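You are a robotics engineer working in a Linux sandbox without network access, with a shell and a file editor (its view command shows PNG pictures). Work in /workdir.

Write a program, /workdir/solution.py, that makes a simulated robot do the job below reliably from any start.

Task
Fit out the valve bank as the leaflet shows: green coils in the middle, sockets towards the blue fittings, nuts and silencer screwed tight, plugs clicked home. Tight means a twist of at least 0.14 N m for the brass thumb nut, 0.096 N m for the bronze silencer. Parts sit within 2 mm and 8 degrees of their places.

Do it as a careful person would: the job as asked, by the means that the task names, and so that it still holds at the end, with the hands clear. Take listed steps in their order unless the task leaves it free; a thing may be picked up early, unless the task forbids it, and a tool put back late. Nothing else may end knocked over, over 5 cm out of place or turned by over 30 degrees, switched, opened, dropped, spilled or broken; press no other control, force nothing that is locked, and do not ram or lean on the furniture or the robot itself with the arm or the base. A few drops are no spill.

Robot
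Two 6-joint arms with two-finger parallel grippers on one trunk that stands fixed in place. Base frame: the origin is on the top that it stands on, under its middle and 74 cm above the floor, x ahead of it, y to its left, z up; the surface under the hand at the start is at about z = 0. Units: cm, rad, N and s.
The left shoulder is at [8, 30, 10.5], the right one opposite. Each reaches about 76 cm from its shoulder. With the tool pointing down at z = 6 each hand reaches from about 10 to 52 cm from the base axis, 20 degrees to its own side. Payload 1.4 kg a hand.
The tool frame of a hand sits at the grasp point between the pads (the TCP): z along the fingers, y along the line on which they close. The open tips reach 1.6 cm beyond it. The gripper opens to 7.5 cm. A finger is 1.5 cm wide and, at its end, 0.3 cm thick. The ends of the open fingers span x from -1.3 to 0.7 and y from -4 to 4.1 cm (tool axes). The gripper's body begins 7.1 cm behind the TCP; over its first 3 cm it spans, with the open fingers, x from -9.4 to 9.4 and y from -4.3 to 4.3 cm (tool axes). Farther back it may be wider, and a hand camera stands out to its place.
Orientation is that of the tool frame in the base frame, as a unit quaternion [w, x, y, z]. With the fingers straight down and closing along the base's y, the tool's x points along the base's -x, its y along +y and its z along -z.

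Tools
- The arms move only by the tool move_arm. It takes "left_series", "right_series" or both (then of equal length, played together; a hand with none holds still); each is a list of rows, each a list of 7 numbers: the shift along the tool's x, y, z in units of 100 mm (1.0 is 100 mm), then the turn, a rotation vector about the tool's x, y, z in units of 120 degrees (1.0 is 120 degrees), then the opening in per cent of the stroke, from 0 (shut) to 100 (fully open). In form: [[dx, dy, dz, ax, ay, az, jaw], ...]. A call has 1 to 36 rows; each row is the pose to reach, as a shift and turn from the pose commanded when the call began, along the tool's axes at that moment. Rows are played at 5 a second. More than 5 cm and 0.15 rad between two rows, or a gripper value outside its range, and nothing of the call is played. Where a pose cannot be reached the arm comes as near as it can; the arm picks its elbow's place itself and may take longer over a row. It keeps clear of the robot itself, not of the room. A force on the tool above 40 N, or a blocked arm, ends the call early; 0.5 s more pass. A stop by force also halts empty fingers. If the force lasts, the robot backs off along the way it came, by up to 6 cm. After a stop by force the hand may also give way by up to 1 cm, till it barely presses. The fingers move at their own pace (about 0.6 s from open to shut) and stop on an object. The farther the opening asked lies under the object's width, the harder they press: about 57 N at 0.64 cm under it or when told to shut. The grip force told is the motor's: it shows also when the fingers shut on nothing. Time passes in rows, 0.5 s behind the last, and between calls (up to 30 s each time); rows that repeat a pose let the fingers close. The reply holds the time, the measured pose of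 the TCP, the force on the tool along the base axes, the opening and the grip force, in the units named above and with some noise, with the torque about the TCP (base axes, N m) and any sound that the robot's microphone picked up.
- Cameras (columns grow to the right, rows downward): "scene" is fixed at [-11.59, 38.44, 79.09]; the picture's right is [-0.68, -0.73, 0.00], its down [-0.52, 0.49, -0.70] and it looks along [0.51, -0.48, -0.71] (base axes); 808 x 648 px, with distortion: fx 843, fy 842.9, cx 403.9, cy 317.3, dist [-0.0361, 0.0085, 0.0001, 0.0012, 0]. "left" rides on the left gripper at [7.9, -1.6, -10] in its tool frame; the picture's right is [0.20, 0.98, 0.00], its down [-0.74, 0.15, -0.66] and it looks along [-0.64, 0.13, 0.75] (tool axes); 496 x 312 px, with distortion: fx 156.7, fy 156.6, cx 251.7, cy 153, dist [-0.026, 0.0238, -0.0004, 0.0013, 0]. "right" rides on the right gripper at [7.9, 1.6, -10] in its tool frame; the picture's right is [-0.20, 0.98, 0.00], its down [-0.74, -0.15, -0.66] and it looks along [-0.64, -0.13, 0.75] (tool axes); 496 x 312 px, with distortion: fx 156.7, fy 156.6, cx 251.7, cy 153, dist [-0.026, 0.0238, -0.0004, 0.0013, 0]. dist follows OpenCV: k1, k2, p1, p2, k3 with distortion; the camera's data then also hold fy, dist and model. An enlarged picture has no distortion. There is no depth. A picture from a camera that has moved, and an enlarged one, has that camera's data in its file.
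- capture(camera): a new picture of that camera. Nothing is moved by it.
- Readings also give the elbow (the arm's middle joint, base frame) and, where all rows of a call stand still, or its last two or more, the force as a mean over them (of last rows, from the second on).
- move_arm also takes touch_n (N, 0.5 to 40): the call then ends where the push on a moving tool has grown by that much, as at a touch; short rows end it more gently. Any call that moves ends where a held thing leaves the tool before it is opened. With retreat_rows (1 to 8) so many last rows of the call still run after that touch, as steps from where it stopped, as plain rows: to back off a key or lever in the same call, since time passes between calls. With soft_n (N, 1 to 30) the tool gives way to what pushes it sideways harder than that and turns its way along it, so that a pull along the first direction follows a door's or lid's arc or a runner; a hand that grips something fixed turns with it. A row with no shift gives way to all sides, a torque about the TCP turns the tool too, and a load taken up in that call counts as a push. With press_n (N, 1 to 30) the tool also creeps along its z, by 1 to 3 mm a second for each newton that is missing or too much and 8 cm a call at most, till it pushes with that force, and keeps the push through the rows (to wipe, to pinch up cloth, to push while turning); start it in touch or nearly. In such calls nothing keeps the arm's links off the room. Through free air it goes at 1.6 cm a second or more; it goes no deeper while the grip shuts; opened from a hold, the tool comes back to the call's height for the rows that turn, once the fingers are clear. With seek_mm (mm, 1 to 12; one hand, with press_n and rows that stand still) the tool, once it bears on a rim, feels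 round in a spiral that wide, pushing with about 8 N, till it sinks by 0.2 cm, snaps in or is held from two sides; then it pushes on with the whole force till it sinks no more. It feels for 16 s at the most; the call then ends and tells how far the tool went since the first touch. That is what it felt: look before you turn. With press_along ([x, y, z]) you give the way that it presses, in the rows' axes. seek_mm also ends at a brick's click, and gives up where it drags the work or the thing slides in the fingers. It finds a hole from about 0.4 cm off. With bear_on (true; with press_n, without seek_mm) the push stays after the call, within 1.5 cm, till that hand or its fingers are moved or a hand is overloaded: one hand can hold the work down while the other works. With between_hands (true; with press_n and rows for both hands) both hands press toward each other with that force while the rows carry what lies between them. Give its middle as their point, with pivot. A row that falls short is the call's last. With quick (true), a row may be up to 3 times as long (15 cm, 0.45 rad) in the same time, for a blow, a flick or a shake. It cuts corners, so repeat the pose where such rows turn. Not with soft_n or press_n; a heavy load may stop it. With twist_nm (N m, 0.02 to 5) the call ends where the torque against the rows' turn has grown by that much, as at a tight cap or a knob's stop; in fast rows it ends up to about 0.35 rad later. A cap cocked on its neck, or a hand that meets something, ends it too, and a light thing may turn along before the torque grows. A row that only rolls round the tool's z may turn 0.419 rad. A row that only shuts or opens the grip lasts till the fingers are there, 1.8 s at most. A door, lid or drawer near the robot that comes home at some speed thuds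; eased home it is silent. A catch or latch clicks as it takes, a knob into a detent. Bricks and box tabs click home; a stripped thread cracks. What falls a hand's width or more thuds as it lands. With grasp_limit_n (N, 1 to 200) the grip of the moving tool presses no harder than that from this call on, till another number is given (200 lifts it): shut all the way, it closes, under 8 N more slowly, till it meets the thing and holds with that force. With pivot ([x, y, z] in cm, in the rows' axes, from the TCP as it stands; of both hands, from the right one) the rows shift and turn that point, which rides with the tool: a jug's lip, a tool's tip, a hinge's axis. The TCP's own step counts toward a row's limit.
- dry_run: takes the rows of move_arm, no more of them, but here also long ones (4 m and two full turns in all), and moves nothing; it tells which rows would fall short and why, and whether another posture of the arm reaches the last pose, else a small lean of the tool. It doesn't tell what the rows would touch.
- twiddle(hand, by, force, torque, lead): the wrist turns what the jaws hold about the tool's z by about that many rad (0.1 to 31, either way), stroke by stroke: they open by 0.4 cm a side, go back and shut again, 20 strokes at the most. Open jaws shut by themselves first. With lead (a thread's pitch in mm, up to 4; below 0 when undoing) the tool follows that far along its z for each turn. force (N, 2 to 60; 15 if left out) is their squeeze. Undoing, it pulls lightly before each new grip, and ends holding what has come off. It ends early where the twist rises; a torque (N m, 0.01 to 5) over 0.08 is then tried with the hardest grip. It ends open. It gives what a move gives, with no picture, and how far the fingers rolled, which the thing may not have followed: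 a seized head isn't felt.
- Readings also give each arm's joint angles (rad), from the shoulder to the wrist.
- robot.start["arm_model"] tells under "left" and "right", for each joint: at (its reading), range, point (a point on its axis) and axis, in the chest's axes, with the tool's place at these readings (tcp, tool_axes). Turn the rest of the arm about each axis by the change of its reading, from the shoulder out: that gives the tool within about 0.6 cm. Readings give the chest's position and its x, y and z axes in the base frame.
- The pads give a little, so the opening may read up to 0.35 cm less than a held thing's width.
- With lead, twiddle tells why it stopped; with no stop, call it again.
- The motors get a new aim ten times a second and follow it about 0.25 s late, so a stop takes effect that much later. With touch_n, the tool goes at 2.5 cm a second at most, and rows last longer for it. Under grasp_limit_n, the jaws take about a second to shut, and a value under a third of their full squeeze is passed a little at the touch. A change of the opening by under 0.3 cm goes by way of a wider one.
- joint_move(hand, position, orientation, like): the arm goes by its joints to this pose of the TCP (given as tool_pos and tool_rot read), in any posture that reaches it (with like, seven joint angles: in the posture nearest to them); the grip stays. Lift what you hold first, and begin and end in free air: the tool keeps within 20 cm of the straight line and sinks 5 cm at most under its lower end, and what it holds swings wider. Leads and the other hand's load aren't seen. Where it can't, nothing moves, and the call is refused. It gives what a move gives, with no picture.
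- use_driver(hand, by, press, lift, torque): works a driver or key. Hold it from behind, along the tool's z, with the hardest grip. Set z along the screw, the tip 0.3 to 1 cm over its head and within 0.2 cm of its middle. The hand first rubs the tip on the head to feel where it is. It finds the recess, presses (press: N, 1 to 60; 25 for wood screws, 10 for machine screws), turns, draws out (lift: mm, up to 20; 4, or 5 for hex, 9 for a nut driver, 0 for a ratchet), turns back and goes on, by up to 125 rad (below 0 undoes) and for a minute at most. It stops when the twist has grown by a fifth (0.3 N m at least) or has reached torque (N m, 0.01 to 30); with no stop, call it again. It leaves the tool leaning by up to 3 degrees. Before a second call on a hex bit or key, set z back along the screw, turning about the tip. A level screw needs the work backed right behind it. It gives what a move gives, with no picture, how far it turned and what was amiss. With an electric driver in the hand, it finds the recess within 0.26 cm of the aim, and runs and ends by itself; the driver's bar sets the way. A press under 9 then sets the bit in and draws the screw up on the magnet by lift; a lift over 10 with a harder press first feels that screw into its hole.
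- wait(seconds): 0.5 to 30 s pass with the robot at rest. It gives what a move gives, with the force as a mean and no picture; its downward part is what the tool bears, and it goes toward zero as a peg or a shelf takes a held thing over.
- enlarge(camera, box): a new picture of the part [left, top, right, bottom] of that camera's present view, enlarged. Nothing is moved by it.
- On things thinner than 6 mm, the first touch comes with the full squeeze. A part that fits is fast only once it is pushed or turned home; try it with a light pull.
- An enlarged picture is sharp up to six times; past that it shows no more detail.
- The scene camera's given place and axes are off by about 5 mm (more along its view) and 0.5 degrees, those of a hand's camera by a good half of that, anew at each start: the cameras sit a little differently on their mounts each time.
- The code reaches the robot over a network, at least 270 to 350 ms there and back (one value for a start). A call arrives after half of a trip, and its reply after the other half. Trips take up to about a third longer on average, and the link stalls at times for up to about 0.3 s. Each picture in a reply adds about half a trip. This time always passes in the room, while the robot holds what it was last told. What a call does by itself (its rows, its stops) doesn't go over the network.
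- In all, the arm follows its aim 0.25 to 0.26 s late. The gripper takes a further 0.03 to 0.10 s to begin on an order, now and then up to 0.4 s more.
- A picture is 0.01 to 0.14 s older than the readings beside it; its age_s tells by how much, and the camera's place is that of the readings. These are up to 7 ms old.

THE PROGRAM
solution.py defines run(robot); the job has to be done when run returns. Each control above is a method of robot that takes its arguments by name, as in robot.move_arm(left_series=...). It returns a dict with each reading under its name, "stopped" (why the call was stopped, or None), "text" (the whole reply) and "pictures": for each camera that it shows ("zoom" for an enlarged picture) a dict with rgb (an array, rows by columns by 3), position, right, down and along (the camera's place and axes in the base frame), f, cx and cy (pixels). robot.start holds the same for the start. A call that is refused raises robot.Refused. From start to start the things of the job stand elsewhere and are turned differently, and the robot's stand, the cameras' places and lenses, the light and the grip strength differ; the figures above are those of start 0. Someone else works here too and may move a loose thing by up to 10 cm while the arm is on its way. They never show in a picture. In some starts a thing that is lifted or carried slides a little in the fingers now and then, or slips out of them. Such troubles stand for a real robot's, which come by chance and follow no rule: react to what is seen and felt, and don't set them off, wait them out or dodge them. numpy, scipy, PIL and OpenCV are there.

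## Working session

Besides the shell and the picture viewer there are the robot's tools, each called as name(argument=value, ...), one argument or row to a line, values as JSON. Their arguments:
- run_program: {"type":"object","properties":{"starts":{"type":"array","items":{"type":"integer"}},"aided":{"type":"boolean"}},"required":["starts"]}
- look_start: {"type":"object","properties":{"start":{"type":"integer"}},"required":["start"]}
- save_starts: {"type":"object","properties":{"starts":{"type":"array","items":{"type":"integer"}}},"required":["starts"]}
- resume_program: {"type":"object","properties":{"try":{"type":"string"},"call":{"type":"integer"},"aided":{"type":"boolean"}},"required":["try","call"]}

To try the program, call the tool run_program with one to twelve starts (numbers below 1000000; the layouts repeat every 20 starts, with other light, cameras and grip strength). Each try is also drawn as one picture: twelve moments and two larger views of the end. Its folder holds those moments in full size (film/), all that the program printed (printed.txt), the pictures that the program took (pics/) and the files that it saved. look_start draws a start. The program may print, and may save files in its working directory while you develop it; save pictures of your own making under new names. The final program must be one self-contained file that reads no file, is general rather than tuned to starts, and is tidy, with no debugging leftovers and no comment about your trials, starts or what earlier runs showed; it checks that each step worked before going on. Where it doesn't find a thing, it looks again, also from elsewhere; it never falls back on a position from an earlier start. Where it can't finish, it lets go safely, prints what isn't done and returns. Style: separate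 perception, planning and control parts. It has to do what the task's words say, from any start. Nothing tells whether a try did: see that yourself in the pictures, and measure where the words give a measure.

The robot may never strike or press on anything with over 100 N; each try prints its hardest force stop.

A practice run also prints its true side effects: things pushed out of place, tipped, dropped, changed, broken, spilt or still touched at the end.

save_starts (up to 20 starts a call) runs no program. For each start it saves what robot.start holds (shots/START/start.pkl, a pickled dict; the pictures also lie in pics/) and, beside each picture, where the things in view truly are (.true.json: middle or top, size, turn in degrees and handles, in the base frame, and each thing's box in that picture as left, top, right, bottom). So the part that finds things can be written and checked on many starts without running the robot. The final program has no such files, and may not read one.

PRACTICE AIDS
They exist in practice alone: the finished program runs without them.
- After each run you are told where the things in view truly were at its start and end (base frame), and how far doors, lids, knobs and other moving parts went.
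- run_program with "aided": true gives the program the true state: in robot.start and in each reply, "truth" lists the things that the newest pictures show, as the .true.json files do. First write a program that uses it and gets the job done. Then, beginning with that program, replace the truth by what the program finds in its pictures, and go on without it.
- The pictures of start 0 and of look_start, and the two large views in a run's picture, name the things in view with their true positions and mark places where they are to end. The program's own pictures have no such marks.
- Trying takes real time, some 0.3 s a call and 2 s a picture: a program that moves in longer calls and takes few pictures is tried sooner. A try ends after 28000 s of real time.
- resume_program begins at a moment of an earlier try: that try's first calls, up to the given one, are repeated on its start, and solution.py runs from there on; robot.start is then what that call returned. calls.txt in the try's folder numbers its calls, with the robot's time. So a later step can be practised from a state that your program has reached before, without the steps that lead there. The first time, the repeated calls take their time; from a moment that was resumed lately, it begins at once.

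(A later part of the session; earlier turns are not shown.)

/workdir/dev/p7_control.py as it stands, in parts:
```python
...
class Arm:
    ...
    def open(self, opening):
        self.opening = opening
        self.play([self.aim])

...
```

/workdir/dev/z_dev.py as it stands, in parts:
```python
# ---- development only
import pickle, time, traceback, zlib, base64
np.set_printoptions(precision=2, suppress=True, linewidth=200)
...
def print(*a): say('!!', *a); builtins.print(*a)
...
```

run_program(
  starts=[8,9,14,0,5,12],
  aided=true,
)

```text
start 8: the program crashed; ended at 10 s after 8 calls; force stops 0; side effects: none; picture: runs/021_start8/film.png
truly, at the start (base frame, cm): black valve coil middle [29.9, 21.0, 3.0], turned -90.0 degrees; green valve coil middle [29.9, 27.5, 3.0], turned -90.0 degrees; green valve coil middle [41.4, 21.0, 3.0], turned -90.0 degrees; black valve coil middle [41.4, 27.5, 3.0], turned -90.0 degrees; brass thumb nut middle [51.2, -21.2, 0.7], turned -174.0 degrees; brass thumb nut middle [38.7, -5.2, 2.2], turned -79.0 degrees; brass thumb nut middle [38.2, 9.8, 2.2], turned -1.0 degrees; brass thumb nut middle [46.9, -16.3, 2.2], turned -101.0 degrees; orange indicator plug middle [40.3, -24.4, 3.2], turned -136.0 degrees; orange indicator plug middle [38.1, -19.8, 3.2], turned -105.0 degrees; orange indicator plug middle [23.3, -16.9, 3.2], turned 7.0 degrees; orange indicator plug middle [48.3, -6.3, 3.2], turned -158.0 degrees; bronze silencer middle [45.4, -24.0, 3.3], turned -87.0 degrees; grey work shirt middle [33.8, -42.1, 4.6], its own corners (two of the hem, then the upper outer ends) [[43.3, -46.3, 0.2], [40.4, -44.5, 0.2], [43.5, -38.2, 3.1], [43.3, -39.4, 0.4]], the middle of its top edge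 [28.0, -39.9, 8.0], 12% lying open; blue work shirt middle [32.6, 48.8, 4.4], its own corners (two of the hem, then the upper outer ends) [[23.3, 48.0, 0.3], [33.6, 50.5, 0.2], [24.5, 36.4, 1.2], [25.8, 54.7, 0.1]], the middle of its top edge [43.4, 45.6, 0.5], 12% lying open; valve board middle [35.9, 2.5, 1.4], turned -90.0 degrees
truly, at the end (base frame, cm): black valve coil middle [29.9, 21.0, 3.0], turned -90.0 degrees; green valve coil middle [29.9, 27.5, 3.0], turned -90.0 degrees; green valve coil middle [41.4, 21.0, 3.0], turned -90.0 degrees; black valve coil middle [41.4, 27.5, 3.0], turned -90.0 degrees; brass thumb nut middle [51.2, -21.2, 0.7], turned -174.0 degrees; brass thumb nut middle [38.7, -5.2, 2.2], turned -79.0 degrees; brass thumb nut middle [38.2, 9.8, 2.2], turned -1.0 degrees; brass thumb nut middle [46.9, -16.3, 2.2], turned -101.0 degrees; orange indicator plug middle [40.3, -24.4, 3.2], turned -136.0 degrees; orange indicator plug middle [38.1, -19.8, 3.2], turned -105.0 degrees; orange indicator plug middle [23.3, -16.9, 3.2], turned 7.0 degrees; orange indicator plug middle [48.3, -6.3, 3.2], turned -158.0 degrees; bronze silencer middle [45.4, -24.0, 3.3], turned -87.0 degrees; valve manifold middle [29.7, 2.5, 4.8], turned -90.0 degrees; grey work shirt middle [33.8, -42.1, 4.6], its own corners (two of the hem, then the upper outer ends) [[43.3, -46.3, 0.2], [40.4, -44.5, 0.2], [43.5, -38.2, 3.1], [43.3, -39.4, 0.4]], the middle of its top edge [28.0, -39.9, 8.0], 12% lying open; valve board middle [35.9, 2.5, 1.4], turned -90.0 degrees
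Traceback (most recent call last):
  File "solution.py", line 1987, in run
    try: main(Spy(robot))
         ~~~~^^^^^^^^^^^^
  File "solution.py", line 2064, in run
    keep_start(robot); LOG['truth'] = robot.start.get('truth'); true_of(None, NUT, 0); whole(robot)
                                                                                       ~~~~~^^^^^^^
  File "solution.py", line 1934, in run
    if not job.complete(step):
           ~~~~~~~~~~~~^^^^^^
  File "solution.py", line 1912, in complete
    self.advance(step)
    ~~~~~~~~~~~~^^^^^^
  File "solution.py", line 1899, in advance
    self.survey()
    ~~~~~~~~~~~^^
  File "solution.py", line 2029, in g
    r = f(job, *a, **k); after(job, r, *a); return r
  File "solution.py", line 1646, in survey
    arm.eye.look()
    ~~~~~~~~~~~~^^
  File "solution.py", line 1027, in look
    self.located = self.locate([self.wide] + pictures)
                   ~~~~~~~~~~~^^^^^^^^^^^^^^^^^^^^^^^^
  File "solution.py", line 1978, in locate
    ok = _locate(s, pictures); a, n, e = s.note; say('locate', s.arm.side, ok, '%.2f' % a, n, e[:3], e[3:] / DEG, 'at', s.arm.tool[:3, 3]); return ok
                                                 ~~~^^^^^^^^^^^^^^^^^^^^^^^^^^^^^^^^^^^^^^^^^^^^^^^^^^^^^^^^^^^^^^^^^^^^^^^^^^^^^^^^^^^^^^
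  File "solution.py", line 1946, in say
    def say(*a): print('%d %.0f' % (len(LOG['calls']), LOG.get('t', 0)), *a, file=OUT, flush=True)
                 ~~~~~^^^^^^^^^^^^^^^^^^^^^^^^^^^^^^^^^^^^^^^^^^^^^^^^^^^^^^^^^^^^^^^^^^^^^^^^^^^^
TypeError: print() got an unexpected keyword argument 'file'

During handling of the above exception, another exception occurred:

Traceback (most recent call last):
  File "solution.py", line 1989, in run
    say(traceback.format_exc()); print(traceback.format_exc()[-600:])
    ~~~^^^^^^^^^^^^^^^^^^^^^^^^
  File "solution.py", line 1946, in say
    def say(*a): print('%d %.0f' % (len(LOG['calls']), LOG.get('t', 0)), *a, file=OUT, flush=True)
                 ~~~~~^^^^^^^^^^^^^^^^^^^^^^^^^^^^^^^^^^^^^^^^^^^^^^^^^^^^^^^^^^^^^^^^^^^^^^^^^^^^
TypeError: print() got an unexpected keyword argument 'file'

start 9: the program crashed; ended at 11 s after 8 calls; force stops 0; side effects: none; picture: runs/021_start9/film.png
truly, at the start (base frame, cm): black valve coil middle [23.0, 19.5, 3.0], turned -109.0 degrees; green valve coil middle [24.9, 27.5, 3.0], turned -90.0 degrees; green valve coil middle [36.4, 21.0, 3.0], turned -90.0 degrees; black valve coil middle [44.1, 24.9, 3.0], turned 24.0 degrees; brass thumb nut middle [44.5, 31.7, 0.7], turned -81.0 degrees; brass thumb nut middle [37.0, -12.1, 2.2], turned 123.0 degrees; brass thumb nut middle [36.3, 6.5, 2.2], turned 71.0 degrees; brass thumb nut middle [38.6, 0.6, 2.2], turned 93.0 degrees; orange indicator plug middle [32.9, -7.6, 3.2], turned -19.0 degrees; orange indicator plug middle [13.2, -22.5, 1.7], turned -142.0 degrees; orange indicator plug middle [18.6, -15.9, 3.2], turned -89.0 degrees; orange indicator plug middle [32.0, 9.8, 3.2], turned -71.0 degrees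; bronze silencer middle [39.9, -20.2, 3.3], turned -136.0 degrees; grey work shirt middle [28.8, -42.1, 4.6], its own corners (two of the hem, then the upper outer ends) [[38.3, -46.3, 0.2], [35.4, -44.5, 0.2], [38.5, -38.2, 3.1], [38.3, -39.4, 0.4]], the middle of its top edge [23.0, -39.9, 8.0], 12% lying open; blue work shirt middle [27.6, 48.8, 4.4], its own corners (two of the hem, then the upper outer ends) [[18.3, 48.0, 0.3], [28.6, 50.5, 0.2], [19.5, 36.4, 1.2], [20.8, 54.7, 0.1]], the middle of its top edge [38.4, 45.6, 0.5], 12% lying open; valve board middle [30.9, 2.5, 1.4], turned -90.0 degrees
truly, at the end (base frame, cm): black valve coil middle [23.0, 19.5, 3.0], turned -109.0 degrees; green valve coil middle [24.9, 27.5, 3.0], turned -90.0 degrees; green valve coil middle [36.4, 21.0, 3.0], turned -90.0 degrees; black valve coil middle [44.1, 24.9, 3.0], turned 24.0 degrees; brass thumb nut middle [44.5, 31.7, 0.7], turned -81.0 degrees; brass thumb nut middle [37.0, -12.1, 2.2], turned 123.0 degrees; brass thumb nut middle [36.3, 6.5, 2.2], turned 71.0 degrees; brass thumb nut middle [38.6, 0.6, 2.2], turned 93.0 degrees; orange indicator plug middle [32.9, -7.6, 3.2], turned -19.0 degrees; orange indicator plug middle [13.2, -22.5, 1.7], turned -142.0 degrees; orange indicator plug middle [18.6, -15.9, 3.2], turned -89.0 degrees; orange indicator plug middle [32.0, 9.8, 3.2], turned -71.0 degrees; bronze silencer middle [39.9, -20.2, 3.3], turned -136.0 degrees; grey work shirt middle [28.8, -42.1, 4.6], its own corners (two of the hem, then the upper outer ends) [[38.3, -46.3, 0.2], [35.4, -44.5, 0.2], [38.5, -38.2, 3.1], [38.3, -39.4, 0.4]], the middle of its top edge [23.0, -39.9, 8.0], 12% lying open; valve manifold middle [24.7, 2.5, 4.8],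 turned -90.0 degrees; valve board middle [30.9, 2.5, 1.4], turned -90.0 degrees
Traceback (most recent call last):
  File "solution.py", line 1987, in run
    try: main(Spy(robot))
         ~~~~^^^^^^^^^^^^
  File "solution.py", line 2064, in run
    keep_start(robot); LOG['truth'] = robot.start.get('truth'); true_of(None, NUT, 0); whole(robot)
                                                                                       ~~~~~^^^^^^^
  File "solution.py", line 1934, in run
    if not job.complete(step):
           ~~~~~~~~~~~~^^^^^^
  File "solution.py", line 1912, in complete
    self.advance(step)
    ~~~~~~~~~~~~^^^^^^
  File "solution.py", line 1899, in advance
    self.survey()
    ~~~~~~~~~~~^^
  File "solution.py", line 2029, in g
    r = f(job, *a, **k); after(job, r, *a); return r
  File "solution.py", line 1646, in survey
    arm.eye.look()
    ~~~~~~~~~~~~^^
  File "solution.py", line 1027, in look
    self.located = self.locate([self.wide] + pictures)
                   ~~~~~~~~~~~^^^^^^^^^^^^^^^^^^^^^^^^
  File "solution.py", line 1978, in locate
    ok = _locate(s, pictures); a, n, e = s.note; say('locate', s.arm.side, ok, '%.2f' % a, n, e[:3], e[3:] / DEG, 'at', s.arm.tool[:3, 3]); return ok
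                                                 ~~~^^^^^^^^^^^^^^^^^^^^^^^^^^^^^^^^^^^^^^^^^^^^^^^^^^^^^^^^^^^^^^^^^^^^^^^^^^^^^^^^^^^^^^
  File "solution.py", line 1946, in say
    def say(*a): print('%d %.0f' % (len(LOG['calls']), LOG.get('t', 0)), *a, file=OUT, flush=True)
                 ~~~~~^^^^^^^^^^^^^^^^^^^^^^^^^^^^^^^^^^^^^^^^^^^^^^^^^^^^^^^^^^^^^^^^^^^^^^^^^^^^
TypeError: print() got an unexpected keyword argument 'file'

During handling of the above exception, another exception occurred:

Traceback (most recent call last):
  File "solution.py", line 1989, in run
    say(traceback.format_exc()); print(traceback.format_exc()[-600:])
    ~~~^^^^^^^^^^^^^^^^^^^^^^^^
  File "solution.py", line 1946, in say
    def say(*a): print('%d %.0f' % (len(LOG['calls']), LOG.get('t', 0)), *a, file=OUT, flush=True)
                 ~~~~~^^^^^^^^^^^^^^^^^^^^^^^^^^^^^^^^^^^^^^^^^^^^^^^^^^^^^^^^^^^^^^^^^^^^^^^^^^^^
TypeError: print() got an unexpected keyword argument 'file'

start 14: the program crashed; ended at 11 s after 8 calls; force stops 0; side effects: none; picture: runs/021_start14/film.png
truly, at the start (base frame, cm): black valve coil middle [29.9, 21.0, 3.0], turned -90.0 degrees; green valve coil middle [29.9, 27.5, 3.0], turned -90.0 degrees; green valve coil middle [41.4, 21.0, 3.0], turned -90.0 degrees; black valve coil middle [40.1, 27.0, 3.0], turned -125.0 degrees; brass thumb nut middle [48.6, 1.9, 2.2], turned -28.0 degrees; brass thumb nut middle [40.8, -14.3, 2.2], turned 105.0 degrees; brass thumb nut middle [42.5, -23.5, 2.2], turned -7.0 degrees; brass thumb nut middle [46.3, -16.9, 2.2], turned -154.0 degrees; orange indicator plug middle [44.3, -3.9, 3.2], turned 36.0 degrees; orange indicator plug middle [48.3, -8.9, 3.2], turned 92.0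 degrees; orange indicator plug middle [36.0, -18.7, 3.2], turned 77.0 degrees; orange indicator plug middle [36.7, -14.4, 3.2], turned 18.0 degrees; bronze silencer middle [38.1, 8.1, 3.3], turned -123.0 degrees; grey work shirt middle [33.8, -42.1, 4.6], its own corners (two of the hem, then the upper outer ends) [[43.3, -46.3, 0.2], [40.4, -44.5, 0.2], [43.5, -38.2, 3.1], [43.3, -39.4, 0.4]], the middle of its top edge [28.0, -39.9, 8.0], 12% lying open; blue work shirt middle [32.6, 48.8, 4.4], its own corners (two of the hem, then the upper outer ends) [[23.3, 48.0, 0.3], [33.6, 50.5, 0.2], [24.5, 36.4, 1.2], [25.8, 54.7, 0.1]], the middle of its top edge [43.4, 45.6, 0.5], 12% lying open; valve board middle [35.9, 2.5, 1.4], turned -90.0 degrees
truly, at the end (base frame, cm): black valve coil middle [29.9, 21.0, 3.0], turned -90.0 degrees; green valve coil middle [29.9, 27.5, 3.0], turned -90.0 degrees; green valve coil middle [41.4, 21.0, 3.0], turned -90.0 degrees; black valve coil middle [40.1, 27.0, 3.0], turned -125.0 degrees; brass thumb nut middle [48.6, 1.9, 2.2], turned -28.0 degrees; brass thumb nut middle [40.8, -14.3, 2.2], turned 105.0 degrees; brass thumb nut middle [42.5, -23.5, 2.2], turned -7.0 degrees; brass thumb nut middle [46.3, -16.9, 2.2], turned -154.0 degrees; orange indicator plug middle [44.3, -3.9, 3.2], turned 36.0 degrees; orange indicator plug middle [48.3, -8.9, 3.2], turned 92.0 degrees; orange indicator plug middle [36.0, -18.7, 3.2], turned 77.0 degrees; orange indicator plug middle [36.7, -14.4, 3.2], turned 18.0 degrees; bronze silencer middle [38.1, 8.1, 3.3], turned -123.0 degrees; grey work shirt middle [33.8, -42.1, 4.6], its own corners (two of the hem, then the upper outer ends) [[43.3, -46.3, 0.2], [40.4, -44.5, 0.2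], [43.5, -38.2, 3.1], [43.3, -39.4, 0.4]], the middle of its top edge [28.0, -39.9, 8.0], 12% lying open; valve manifold middle [29.7, 2.5, 4.8], turned -90.0 degrees; valve board middle [35.9, 2.5, 1.4], turned -90.0 degrees
Traceback (most recent call last):
  File "solution.py", line 1987, in run
    try: main(Spy(robot))
         ~~~~^^^^^^^^^^^^
  File "solution.py", line 2064, in run
    keep_start(robot); LOG['truth'] = robot.start.get('truth'); true_of(None, NUT, 0); whole(robot)
                                                                                       ~~~~~^^^^^^^
  File "solution.py", line 1934, in run
    if not job.complete(step):
           ~~~~~~~~~~~~^^^^^^
  File "solution.py", line 1912, in complete
    self.advance(step)
    ~~~~~~~~~~~~^^^^^^
  File "solution.py", line 1899, in advance
    self.survey()
    ~~~~~~~~~~~^^
  File "solution.py", line 2029, in g
    r = f(job, *a, **k); after(job, r, *a); return r
  File "solution.py", line 1646, in survey
    arm.eye.look()
    ~~~~~~~~~~~~^^
  File "solution.py", line 1027, in look
    self.located = self.locate([self.wide] + pictures)
                   ~~~~~~~~~~~^^^^^^^^^^^^^^^^^^^^^^^^
  File "solution.py", line 1978, in locate
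    ok = _locate(s, pictures); a, n, e = s.note; say('locate', s.arm.side, ok, '%.2f' % a, n, e[:3], e[3:] / DEG, 'at', s.arm.tool[:3, 3]); return ok
                                                 ~~~^^^^^^^^^^^^^^^^^^^^^^^^^^^^^^^^^^^^^^^^^^^^^^^^^^^^^^^^^^^^^^^^^^^^^^^^^^^^^^^^^^^^^^
  File "solution.py", line 1946, in say
    def say(*a): print('%d %.0f' % (len(LOG['calls']), LOG.get('t', 0)), *a, file=OUT, flush=True)
                 ~~~~~^^^^^^^^^^^^^^^^^^^^^^^^^^^^^^^^^^^^^^^^^^^^^^^^^^^^^^^^^^^^^^^^^^^^^^^^^^^^
TypeError: print() got an unexpected keyword argument 'file'

During handling of the above exception, another exception occurred:

Traceback (most recent call last):
  File "solution.py", line 1989, in run
    say(traceback.format_exc()); print(traceback.format_exc()[-600:])
    ~~~^^^^^^^^^^^^^^^^^^^^^^^^
  File "solution.py", line 1946, in say
    def say(*a): print('%d %.0f' % (len(LOG['calls']), LOG.get('t', 0)), *a, file=OUT, flush=True)
                 ~~~~~^^^^^^^^^^^^^^^^^^^^^^^^^^^^^^^^^^^^^^^^^^^^^^^^^^^^^^^^^^^^^^^^^^^^^^^^^^^^
TypeError: print() got an unexpected keyword argument 'file'

start 0: the program crashed; ended at 11 s after 8 calls; force stops 0; side effects: none; picture: runs/021_start0/film.png
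truly, at the start (base frame, cm): black valve coil middle [29.9, 11.0, 3.0], turned -90.0 degrees; green valve coil middle [29.9, 17.5, 3.0], turned -90.0 degrees; green valve coil middle [39.8, 11.2, 3.0], turned 15.0 degrees; black valve coil middle [41.4, 17.5, 3.0], turned -90.0 degrees; brass thumb nut middle [37.6, -10.0, 2.2], turned 94.0 degrees; brass thumb nut middle [20.0, -23.8, 0.7], turned 127.0 degrees; brass thumb nut middle [37.5, -22.4, 2.2], turned 103.0 degrees; brass thumb nut middle [41.6, -33.3, 2.2], turned 53.0 degrees; orange indicator plug middle [30.2, -26.5, 3.2], turned 116.0 degrees; orange indicator plug middle [48.5, -17.7, 3.2], turned 26.0 degrees; orange indicator plug middle [51.6, -26.3, 1.1], turned -30.0 degrees; orange indicator plug middle [19.2, -30.2, 1.7], turned 159.0 degrees; bronze silencer middle [23.4, -28.0, 3.3], turned 152.0 degrees; blue work shirt middle [32.6, 38.8, 4.4], its own corners (two of the hem, then the upper outer ends) [[23.3, 38.0, 0.3], [33.6, 40.5, 0.2], [24.5, 26.4, 1.2], [25.8, 44.7, 0.1]], the middle of its top edge [43.4, 35.6, 0.5], 12% lying open; grey work shirt middle [33.8, -52.1, 4.6], its own corners (two of the hem, then the upper outer ends) [[43.3, -56.3, 0.2], [40.4, -54.5, 0.2], [43.5, -48.2, 3.1], [43.3, -49.4, 0.4]], the middle of its top edge [28.0, -49.9, 8.0], 12% lying open; valve board middle [35.9, -7.5, 1.4], turned -90.0 degrees
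truly, at the end (base frame, cm): black valve coil middle [29.9, 11.0, 3.0], turned -90.0 degrees; green valve coil middle [29.9, 17.5, 3.0], turned -90.0 degrees; green valve coil middle [39.8, 11.2, 3.0], turned 15.0 degrees; black valve coil middle [41.4, 17.5, 3.0], turned -90.0 degrees; brass thumb nut middle [37.6, -10.0, 2.2], turned 94.0 degrees; brass thumb nut middle [20.0, -23.8, 0.7], turned 127.0 degrees; brass thumb nut middle [37.5, -22.4, 2.2], turned 103.0 degrees; brass thumb nut middle [41.6, -33.3, 2.2], turned 53.0 degrees; orange indicator plug middle [30.2, -26.5, 3.2], turned 116.0 degrees; orange indicator plug middle [48.5, -17.7, 3.2], turned 26.0 degrees; orange indicator plug middle [51.6, -26.3, 1.1], turned -30.0 degrees; orange indicator plug middle [19.2, -30.2, 1.7], turned 159.0 degrees; bronze silencer middle [23.4, -28.0, 3.3], turned 152.0 degrees; valve manifold middle [29.7, -7.5, 4.8], turned -90.0 degrees; grey work shirt middle [33.8, -52.1, 4.6], its own corners (two of the hem, then the upper outer ends) [[43.3, -56.3, 0.2], [40.4, -54.5, 0.2], [43.5, -48.2, 3.1], [43.3, -49.4, 0.4]], the middle of its top edge [28.0, -49.9, 8.0], 12% lying open; valve board middle [35.9, -7.5, 1.4], turned -90.0 degrees
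Traceback (most recent call last):
  File "solution.py", line 1987, in run
    try: main(Spy(robot))
         ~~~~^^^^^^^^^^^^
  File "solution.py", line 2064, in run
    keep_start(robot); LOG['truth'] = robot.start.get('truth'); true_of(None, NUT, 0); whole(robot)
                                                                                       ~~~~~^^^^^^^
  File "solution.py", line 1934, in run
    if not job.complete(step):
           ~~~~~~~~~~~~^^^^^^
  File "solution.py", line 1912, in complete
    self.advance(step)
    ~~~~~~~~~~~~^^^^^^
  File "solution.py", line 1899, in advance
    self.survey()
    ~~~~~~~~~~~^^
  File "solution.py", line 2029, in g
    r = f(job, *a, **k); after(job, r, *a); return r
  File "solution.py", line 1646, in survey
    arm.eye.look()
    ~~~~~~~~~~~~^^
  File "solution.py", line 1027, in look
    self.located = self.locate([self.wide] + pictures)
                   ~~~~~~~~~~~^^^^^^^^^^^^^^^^^^^^^^^^
  File "solution.py", line 1978, in locate
    ok = _locate(s, pictures); a, n, e = s.note; say('locate', s.arm.side, ok, '%.2f' % a, n, e[:3], e[3:] / DEG, 'at', s.arm.tool[:3, 3]); return ok
                                                 ~~~^^^^^^^^^^^^^^^^^^^^^^^^^^^^^^^^^^^^^^^^^^^^^^^^^^^^^^^^^^^^^^^^^^^^^^^^^^^^^^^^^^^^^^
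  File "solution.py", line 1946, in say
    def say(*a): print('%d %.0f' % (len(LOG['calls']), LOG.get('t', 0)), *a, file=OUT, flush=True)
                 ~~~~~^^^^^^^^^^^^^^^^^^^^^^^^^^^^^^^^^^^^^^^^^^^^^^^^^^^^^^^^^^^^^^^^^^^^^^^^^^^^
TypeError: print() got an unexpected keyword argument 'file'

During handling of the above exception, another exception occurred:

Traceback (most recent call last):
  File "solution.py", line 1989, in run
    say(traceback.format_exc()); print(traceback.format_exc()[-600:])
    ~~~^^^^^^^^^^^^^^^^^^^^^^^^
  File "solution.py", line 1946, in say
    def say(*a): print('%d %.0f' % (len(LOG['calls']), LOG.get('t', 0)), *a, file=OUT, flush=True)
                 ~~~~~^^^^^^^^^^^^^^^^^^^^^^^^^^^^^^^^^^^^^^^^^^^^^^^^^^^^^^^^^^^^^^^^^^^^^^^^^^^^
TypeError: print() got an unexpected keyword argument 'file'

start 5: the program crashed; ended at 11 s after 8 calls; force stops 0; side effects: none; picture: runs/021_start5/film.png
truly, at the start (base frame, cm): black valve coil middle [28.0, 29.6, 3.0], turned 102.0 degrees; green valve coil middle [27.5, 37.5, 3.0], turned -170.0 degrees; green valve coil middle [45.4, 25.0, 3.0], turned -65.0 degrees; black valve coil middle [47.4, 37.6, 3.0], turned 178.0 degrees; brass thumb nut middle [38.4, 24.2, 2.2], turned 95.0 degrees; brass thumb nut middle [39.9, -4.6, 2.2], turned -75.0 degrees; brass thumb nut middle [18.2, -5.1, 0.7], turned 25.0 degrees; brass thumb nut middle [39.6, 7.1, 2.2], turned 113.0 degrees; orange indicator plug middle [37.1, -17.8, 1.1], turned -131.0 degrees; orange indicator plug middle [21.4, -14.5, 1.7], turned 22.0 degrees; orange indicator plug middle [44.3, -8.7, 3.2], turned 42.0 degrees; orange indicator plug middle [39.6, -11.2, 3.2], turned -164.0 degrees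; bronze silencer middle [25.9, -16.2, 1.8], turned -74.0 degrees; grey work shirt middle [33.8, -32.1, 4.6], its own corners (two of the hem, then the upper outer ends) [[43.3, -36.3, 0.2], [40.4, -34.5, 0.2], [43.5, -28.2, 3.0], [43.3, -29.4, 0.4]], the middle of its top edge [27.9, -29.9, 7.9], 12% lying open; valve board middle [35.9, 12.5, 1.4], turned -90.0 degrees; valve manifold middle [29.7, 12.5, 4.8], turned -90.0 degrees
truly, at the end (base frame, cm): black valve coil middle [28.0, 29.6, 3.0], turned 102.0 degrees; green valve coil middle [27.5, 37.5, 3.0], turned -170.0 degrees; green valve coil middle [45.4, 25.0, 3.0], turned -65.0 degrees; black valve coil middle [47.4, 37.6, 3.0], turned 178.0 degrees; brass thumb nut middle [38.4, 24.2, 2.2], turned 95.0 degrees; brass thumb nut middle [39.9, -4.6, 2.2], turned -75.0 degrees; brass thumb nut middle [18.2, -5.1, 0.7], turned 25.0 degrees; brass thumb nut middle [39.6, 7.1, 2.2], turned 113.0 degrees; orange indicator plug middle [37.1, -17.8, 1.1], turned -131.0 degrees; orange indicator plug middle [21.4, -14.5, 1.7], turned 22.0 degrees; orange indicator plug middle [44.3, -8.7, 3.2], turned 42.0 degrees; orange indicator plug middle [39.6, -11.2, 3.2], turned -164.0 degrees; valve manifold middle [29.7, 12.5, 4.8], turned -90.0 degrees; grey work shirt middle [33.8, -32.1, 4.6], its own corners (two of the hem, then the upper outer ends) [[43.3, -36.3, 0.2], [40.4, -34.5, 0.2], [43.5, -28.2, 3.0], [43.3, -29.4, 0.4]], the middle of its top edge [27.9, -29.9, 7.9], 12% lying open; valve board middle [35.9, 12.5, 1.4], turned -90.0 degrees; valve leaflet middle [61.5, 16.8, 13.3], turned -92.0 degrees
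Traceback (most recent call last):
  File "solution.py", line 1987, in run
    try: main(Spy(robot))
         ~~~~^^^^^^^^^^^^
  File "solution.py", line 2064, in run
    keep_start(robot); LOG['truth'] = robot.start.get('truth'); true_of(None, NUT, 0); whole(robot)
                                                                                       ~~~~~^^^^^^^
  File "solution.py", line 1934, in run
    if not job.complete(step):
           ~~~~~~~~~~~~^^^^^^
  File "solution.py", line 1912, in complete
    self.advance(step)
    ~~~~~~~~~~~~^^^^^^
  File "solution.py", line 1899, in advance
    self.survey()
    ~~~~~~~~~~~^^
  File "solution.py", line 2029, in g
    r = f(job, *a, **k); after(job, r, *a); return r
  File "solution.py", line 1646, in survey
    arm.eye.look()
    ~~~~~~~~~~~~^^
  File "solution.py", line 1027, in look
    self.located = self.locate([self.wide] + pictures)
                   ~~~~~~~~~~~^^^^^^^^^^^^^^^^^^^^^^^^
  File "solution.py", line 1978, in locate
    ok = _locate(s, pictures); a, n, e = s.note; say('locate', s.arm.side, ok, '%.2f' % a, n, e[:3], e[3:] / DEG, 'at', s.arm.tool[:3, 3]); return ok
                                                 ~~~^^^^^^^^^^^^^^^^^^^^^^^^^^^^^^^^^^^^^^^^^^^^^^^^^^^^^^^^^^^^^^^^^^^^^^^^^^^^^^^^^^^^^^
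  File "solution.py", line 1946, in say
    def say(*a): print('%d %.0f' % (len(LOG['calls']), LOG.get('t', 0)), *a, file=OUT, flush=True)
                 ~~~~~^^^^^^^^^^^^^^^^^^^^^^^^^^^^^^^^^^^^^^^^^^^^^^^^^^^^^^^^^^^^^^^^^^^^^^^^^^^^
TypeError: print() got an unexpected keyword argument 'file'

During handling of the above exception, another exception occurred:

Traceback (most recent call last):
  File "solution.py", line 1989, in run
    say(traceback.format_exc()); print(traceback.format_exc()[-600:])
    ~~~^^^^^^^^^^^^^^^^^^^^^^^^
  File "solution.py", line 1946, in say
    def say(*a): print('%d %.0f' % (len(LOG['calls']), LOG.get('t', 0)), *a, file=OUT, flush=True)
                 ~~~~~^^^^^^^^^^^^^^^^^^^^^^^^^^^^^^^^^^^^^^^^^^^^^^^^^^^^^^^^^^^^^^^^^^^^^^^^^^^^
TypeError: print() got an unexpected keyword argument 'file'

start 12: the program crashed; ended at 11 s after 8 calls; force stops 0; side effects: none; picture: runs/021_start12/film.png
truly, at the start (base frame, cm): black valve coil middle [24.9, 16.0, 3.0], turned -90.0 degrees; green valve coil middle [21.4, 23.6, 3.0], turned 92.0 degrees; green valve coil middle [41.9, 13.6, 3.0], turned 173.0 degrees; black valve coil middle [36.4, 22.5, 3.0], turned -90.0 degrees; brass thumb nut middle [43.5, 5.0, 2.2], turned -151.0 degrees; brass thumb nut middle [43.6, -14.6, 2.2], turned -61.0 degrees; brass thumb nut middle [40.9, -5.9, 2.2], turned 44.0 degrees; brass thumb nut middle [33.6, -10.8, 2.2], turned 28.0 degrees; orange indicator plug middle [45.6, -23.9, 1.7], turned -3.0 degrees; orange indicator plug middle [15.2, -19.1, 1.1], turned 1.0 degrees; orange indicator plug middle [16.4, -31.4, 1.7], turned -107.0 degrees; orange indicator plug middle [34.3, -25.7, 3.2], turned 30.0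 degrees; bronze silencer middle [33.6, 3.0, 3.3], turned -7.0 degrees; blue work shirt middle [27.6, 43.8, 4.4], its own corners (two of the hem, then the upper outer ends) [[18.3, 43.0, 0.3], [28.6, 45.5, 0.2], [19.5, 31.4, 1.2], [20.8, 49.7, 0.1]], the middle of its top edge [38.4, 40.6, 0.5], 12% lying open; grey work shirt middle [28.8, -47.1, 4.6], its own corners (two of the hem, then the upper outer ends) [[38.3, -51.3, 0.2], [35.4, -49.5, 0.2], [38.5, -43.2, 3.1], [38.3, -44.4, 0.4]], the middle of its top edge [23.0, -44.9, 8.0], 12% lying open; valve board middle [30.9, -2.5, 1.4], turned -90.0 degrees
truly, at the end (base frame, cm): black valve coil middle [24.9, 16.0, 3.0], turned -90.0 degrees; green valve coil middle [21.4, 23.6, 3.0], turned 92.0 degrees; green valve coil middle [41.9, 13.6, 3.0], turned 173.0 degrees; black valve coil middle [36.4, 22.5, 3.0], turned -90.0 degrees; brass thumb nut middle [43.5, 5.0, 2.2], turned -151.0 degrees; brass thumb nut middle [43.6, -14.6, 2.2], turned -61.0 degrees; brass thumb nut middle [33.6, -10.8, 2.2], turned 28.0 degrees; orange indicator plug middle [45.6, -23.9, 1.7], turned -3.0 degrees; orange indicator plug middle [15.2, -19.1, 1.1], turned 1.0 degrees; orange indicator plug middle [16.4, -31.4, 1.7], turned -107.0 degrees; orange indicator plug middle [34.3, -25.7, 3.2], turned 30.0 degrees; bronze silencer middle [33.6, 3.0, 3.3], turned -7.0 degrees; valve manifold middle [24.7, -2.5, 4.8], turned -90.0 degrees; grey work shirt middle [28.8, -47.1, 4.6], its own corners (two of the hem, then the upper outer ends) [[38.3, -51.3, 0.2], [35.4, -49.5, 0.2], [38.5, -43.2, 3.1], [38.3, -44.4, 0.4]], the middle of its top edge [23.0, -44.9, 8.0], 12% lying open; valve board middle [30.9, -2.5, 1.4],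 turned -90.0 degrees; blue work shirt middle [27.6, 43.8, 4.4], its own corners (two of the hem, then the upper outer ends) [[18.3, 43.0, 0.3], [28.6, 45.5, 0.2], [19.5, 31.4, 1.2], [20.8, 49.7, 0.1]], the middle of its top edge [38.4, 40.6, 0.5], 12% lying open
Traceback (most recent call last):
  File "solution.py", line 1987, in run
    try: main(Spy(robot))
         ~~~~^^^^^^^^^^^^
  File "solution.py", line 2064, in run
    keep_start(robot); LOG['truth'] = robot.start.get('truth'); true_of(None, NUT, 0); whole(robot)
                                                                                       ~~~~~^^^^^^^
  File "solution.py", line 1934, in run
    if not job.complete(step):
           ~~~~~~~~~~~~^^^^^^
  File "solution.py", line 1912, in complete
    self.advance(step)
    ~~~~~~~~~~~~^^^^^^
  File "solution.py", line 1899, in advance
    self.survey()
    ~~~~~~~~~~~^^
  File "solution.py", line 2029, in g
    r = f(job, *a, **k); after(job, r, *a); return r
  File "solution.py", line 1646, in survey
    arm.eye.look()
    ~~~~~~~~~~~~^^
  File "solution.py", line 1027, in look
    self.located = self.locate([self.wide] + pictures)
                   ~~~~~~~~~~~^^^^^^^^^^^^^^^^^^^^^^^^
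  File "solution.py", line 1978, in locate
    ok = _locate(s, pictures); a, n, e = s.note; say('locate', s.arm.side, ok, '%.2f' % a, n, e[:3], e[3:] / DEG, 'at', s.arm.tool[:3, 3]); return ok
                                                 ~~~^^^^^^^^^^^^^^^^^^^^^^^^^^^^^^^^^^^^^^^^^^^^^^^^^^^^^^^^^^^^^^^^^^^^^^^^^^^^^^^^^^^^^^
  File "solution.py", line 1946, in say
    def say(*a): print('%d %.0f' % (len(LOG['calls']), LOG.get('t', 0)), *a, file=OUT, flush=True)
                 ~~~~~^^^^^^^^^^^^^^^^^^^^^^^^^^^^^^^^^^^^^^^^^^^^^^^^^^^^^^^^^^^^^^^^^^^^^^^^^^^^
TypeError: print() got an unexpected keyword argument 'file'

During handling of the above exception, another exception occurred:

Traceback (most recent call last):
  File "solution.py", line 1989, in run
    say(traceback.format_exc()); print(traceback.format_exc()[-600:])
    ~~~^^^^^^^^^^^^^^^^^^^^^^^^
  File "solution.py", line 1946, in say
    def say(*a): print('%d %.0f' % (len(LOG['calls']), LOG.get('t', 0)), *a, file=OUT, flush=True)
                 ~~~~~^^^^^^^^^^^^^^^^^^^^^^^^^^^^^^^^^^^^^^^^^^^^^^^^^^^^^^^^^^^^^^^^^^^^^^^^^^^^
TypeError: print() got an unexpected keyword argument 'file'
```

```bash
cd /workdir/dev; sed -i "s/^def say(\*a): print(/def say(*a): builtins.print(/; s/^import pickle, time, traceback, zlib, base64/import pickle, time, traceback, builtins/" z_dev.py; sed -i "s/print(traceback.format_exc()\[-600:\])/builtins.print(traceback.format_exc()[-200:])/" z_dev.py; cat lib.py; ls ../shots | tr '\n' ' '; ls ../shots/0 ../shots/0/pics; python3 - <<'E'
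import json,glob
for f in sorted(glob.glob('/workdir/shots/10/pics/*scene*.true.json')):
    d=json.load(open(f)); d=d if isinstance(d,list) else d.get('things',d)
    for t in d:
        if 'plug' in t['name']: print(t)
E
```

```text
import os
os.environ['OPENBLAS_NUM_THREADS']='1'
import glob,pickle,time,sys,json
exec(compile(''.join(open(f).read() for f in sorted(glob.glob('/workdir/dev/p[0-9]*.py'),key=lambda f:f.replace('_','!'))),'all','exec'))
np.set_printoptions(precision=2,suppress=True,linewidth=170)
def draw(pic,items,k=1,hiders=(),gam=1):
    im=cv2.resize(np.uint8(255*(pic.rgb[...,::-1]/255.)**gam),None,fx=k,fy=k,interpolation=cv2.INTER_CUBIC)
    for sh,fr in items:
        P,T=seen_lines(sh,fr,hiders)
        a=(pic.project(apply(fr,P-.04*T))+.5)*k-.5;b=(pic.project(apply(fr,P+.04*T))+.5)*k-.5
        for u,v in zip(a,b):
            if abs(u).max()<5000: cv2.line(im,tuple((u*16).astype(int)),tuple((v*16).astype(int)),(255,0,255),1,cv2.LINE_AA,4)
    return im
def rpose(r,h):
    w,x,y,z=r[h+'_tool_rot']
    return pose(Rotation.from_quat([x,y,z,w]).as_matrix(),r[h+'_tool_pos'])
def sheet(ims,n,f='/workdir/v/a.png'):
    ims=list(ims)
    while len(ims)%n: ims.append(ims[0]*0)
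    cv2.imwrite(f,np.vstack([np.hstack(ims[i:i+n]) for i in range(0,len(ims),n)]))
def RP(d): return read_picture({'pictures':{'zoom':d}})
KN={k.name:k for k in KINDS}
def shape_of(t): return KN[t].shape if t in KN else BOARD_SHAPE if t=='board' else gripper_shape(t)
def load_close(c):
    P=Picture(cv2.imdecode(c['jpg'],1),c['focal'],c['centre']);hid=[(shape_of(a),b,m) for a,b,m in c['hiders']]
    cu=globals()[c['cls']](P,*c['args'],hid);kinds=[KN[k] for k in c['kinds']]
    return cu,kinds,None if c['expected'] is None else Part(KN[c['result'][0]] if len(kinds)>1 else kinds[0],c['expected'])
PAL=np.array([[90,120,60],[140,180,200],[230,230,230],[0,0,0],[0,200,0],[0,120,255],[0,220,220],[60,90,150],[128,128,128],[255,0,255]],np.uint8)
def panel(cu,part,size=250,label=''):
    W=cu.picture.window(apply(cu.into,cu.place),cu.pixel_area**.5*32*apply(cu.into,cu.place)[2]/norm(apply(cu.into,cu.place)),size)
    im=draw(W,[(part.kind.shape,cu.into@part.frame)] if part else [],1,cu.hiders,.7);cv2.putText(im,label,(3,16),0,.5,(255,255,255),1);return im
def classes(cu,size=250):
    g=cu.gains;return cv2.resize(PAL[np.where(g.max(0)>-.4,g[:8].argmax(0),9)]//np.where(cu.clear,1,2)[...,None].astype(np.uint8),(size,size),interpolation=0)
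def LOGOF(r): return pickle.load(open(glob.glob(f'/workdir/runs/{r}/log.pkl')[0],'rb'))
class NoRobot: pass
def offline(run,name):
    src=open('/workdir/dev/z_dev.py').read();g=globals();g['LOG']={}
    exec(src[src.index('def pk(p)'):src.index('def true_of')],g)
    return restore(NoRobot(),pickle.load(open(f'/workdir/runs/{run}/states.pkl','rb'))[name])
0 1 10 11 12 13 14 15 16 17 18 19 2 3 4 5 6 7 8 9 ../shots/0:
pics
start.pkl

../shots/0/pics:
000_left.json
000_left.png
000_left.true.json
000_right.json
000_right.png
000_right.true.json
000_scene.json
000_scene.png
000_scene.true.json
{'name': 'orange indicator plug', 'centre': [41.7, -15.4, 3.2], 'size': [2.1, 2.1, 3.4], 'yaw': -24.0, 'tilt': 0, 'foot_top_z': [1.5, 4.9]}
{'name': 'orange indicator plug', 'centre': [22.1, -38.6, 1.1], 'size': [2.1, 2.1, 3.4], 'yaw': -34.0, 'tilt': 90, 'foot_top_z': [0.0, 2.1], 'box': [527, 504, 548, 532]}
{'name': 'orange indicator plug', 'centre': [44.6, -33.9, 3.2], 'size': [2.1, 2.1, 3.4], 'yaw': -73.0, 'tilt': 0, 'foot_top_z': [1.5, 4.9], 'box': [599, 383, 619, 407]}
{'name': 'orange indicator plug', 'centre': [33.4, -39.2, 1.3], 'size': [2.1, 2.1, 3.4], 'yaw': 97.0, 'tilt': 74, 'foot_top_z': [-0.2, 2.7], 'box': [577, 458, 603, 483]}
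```

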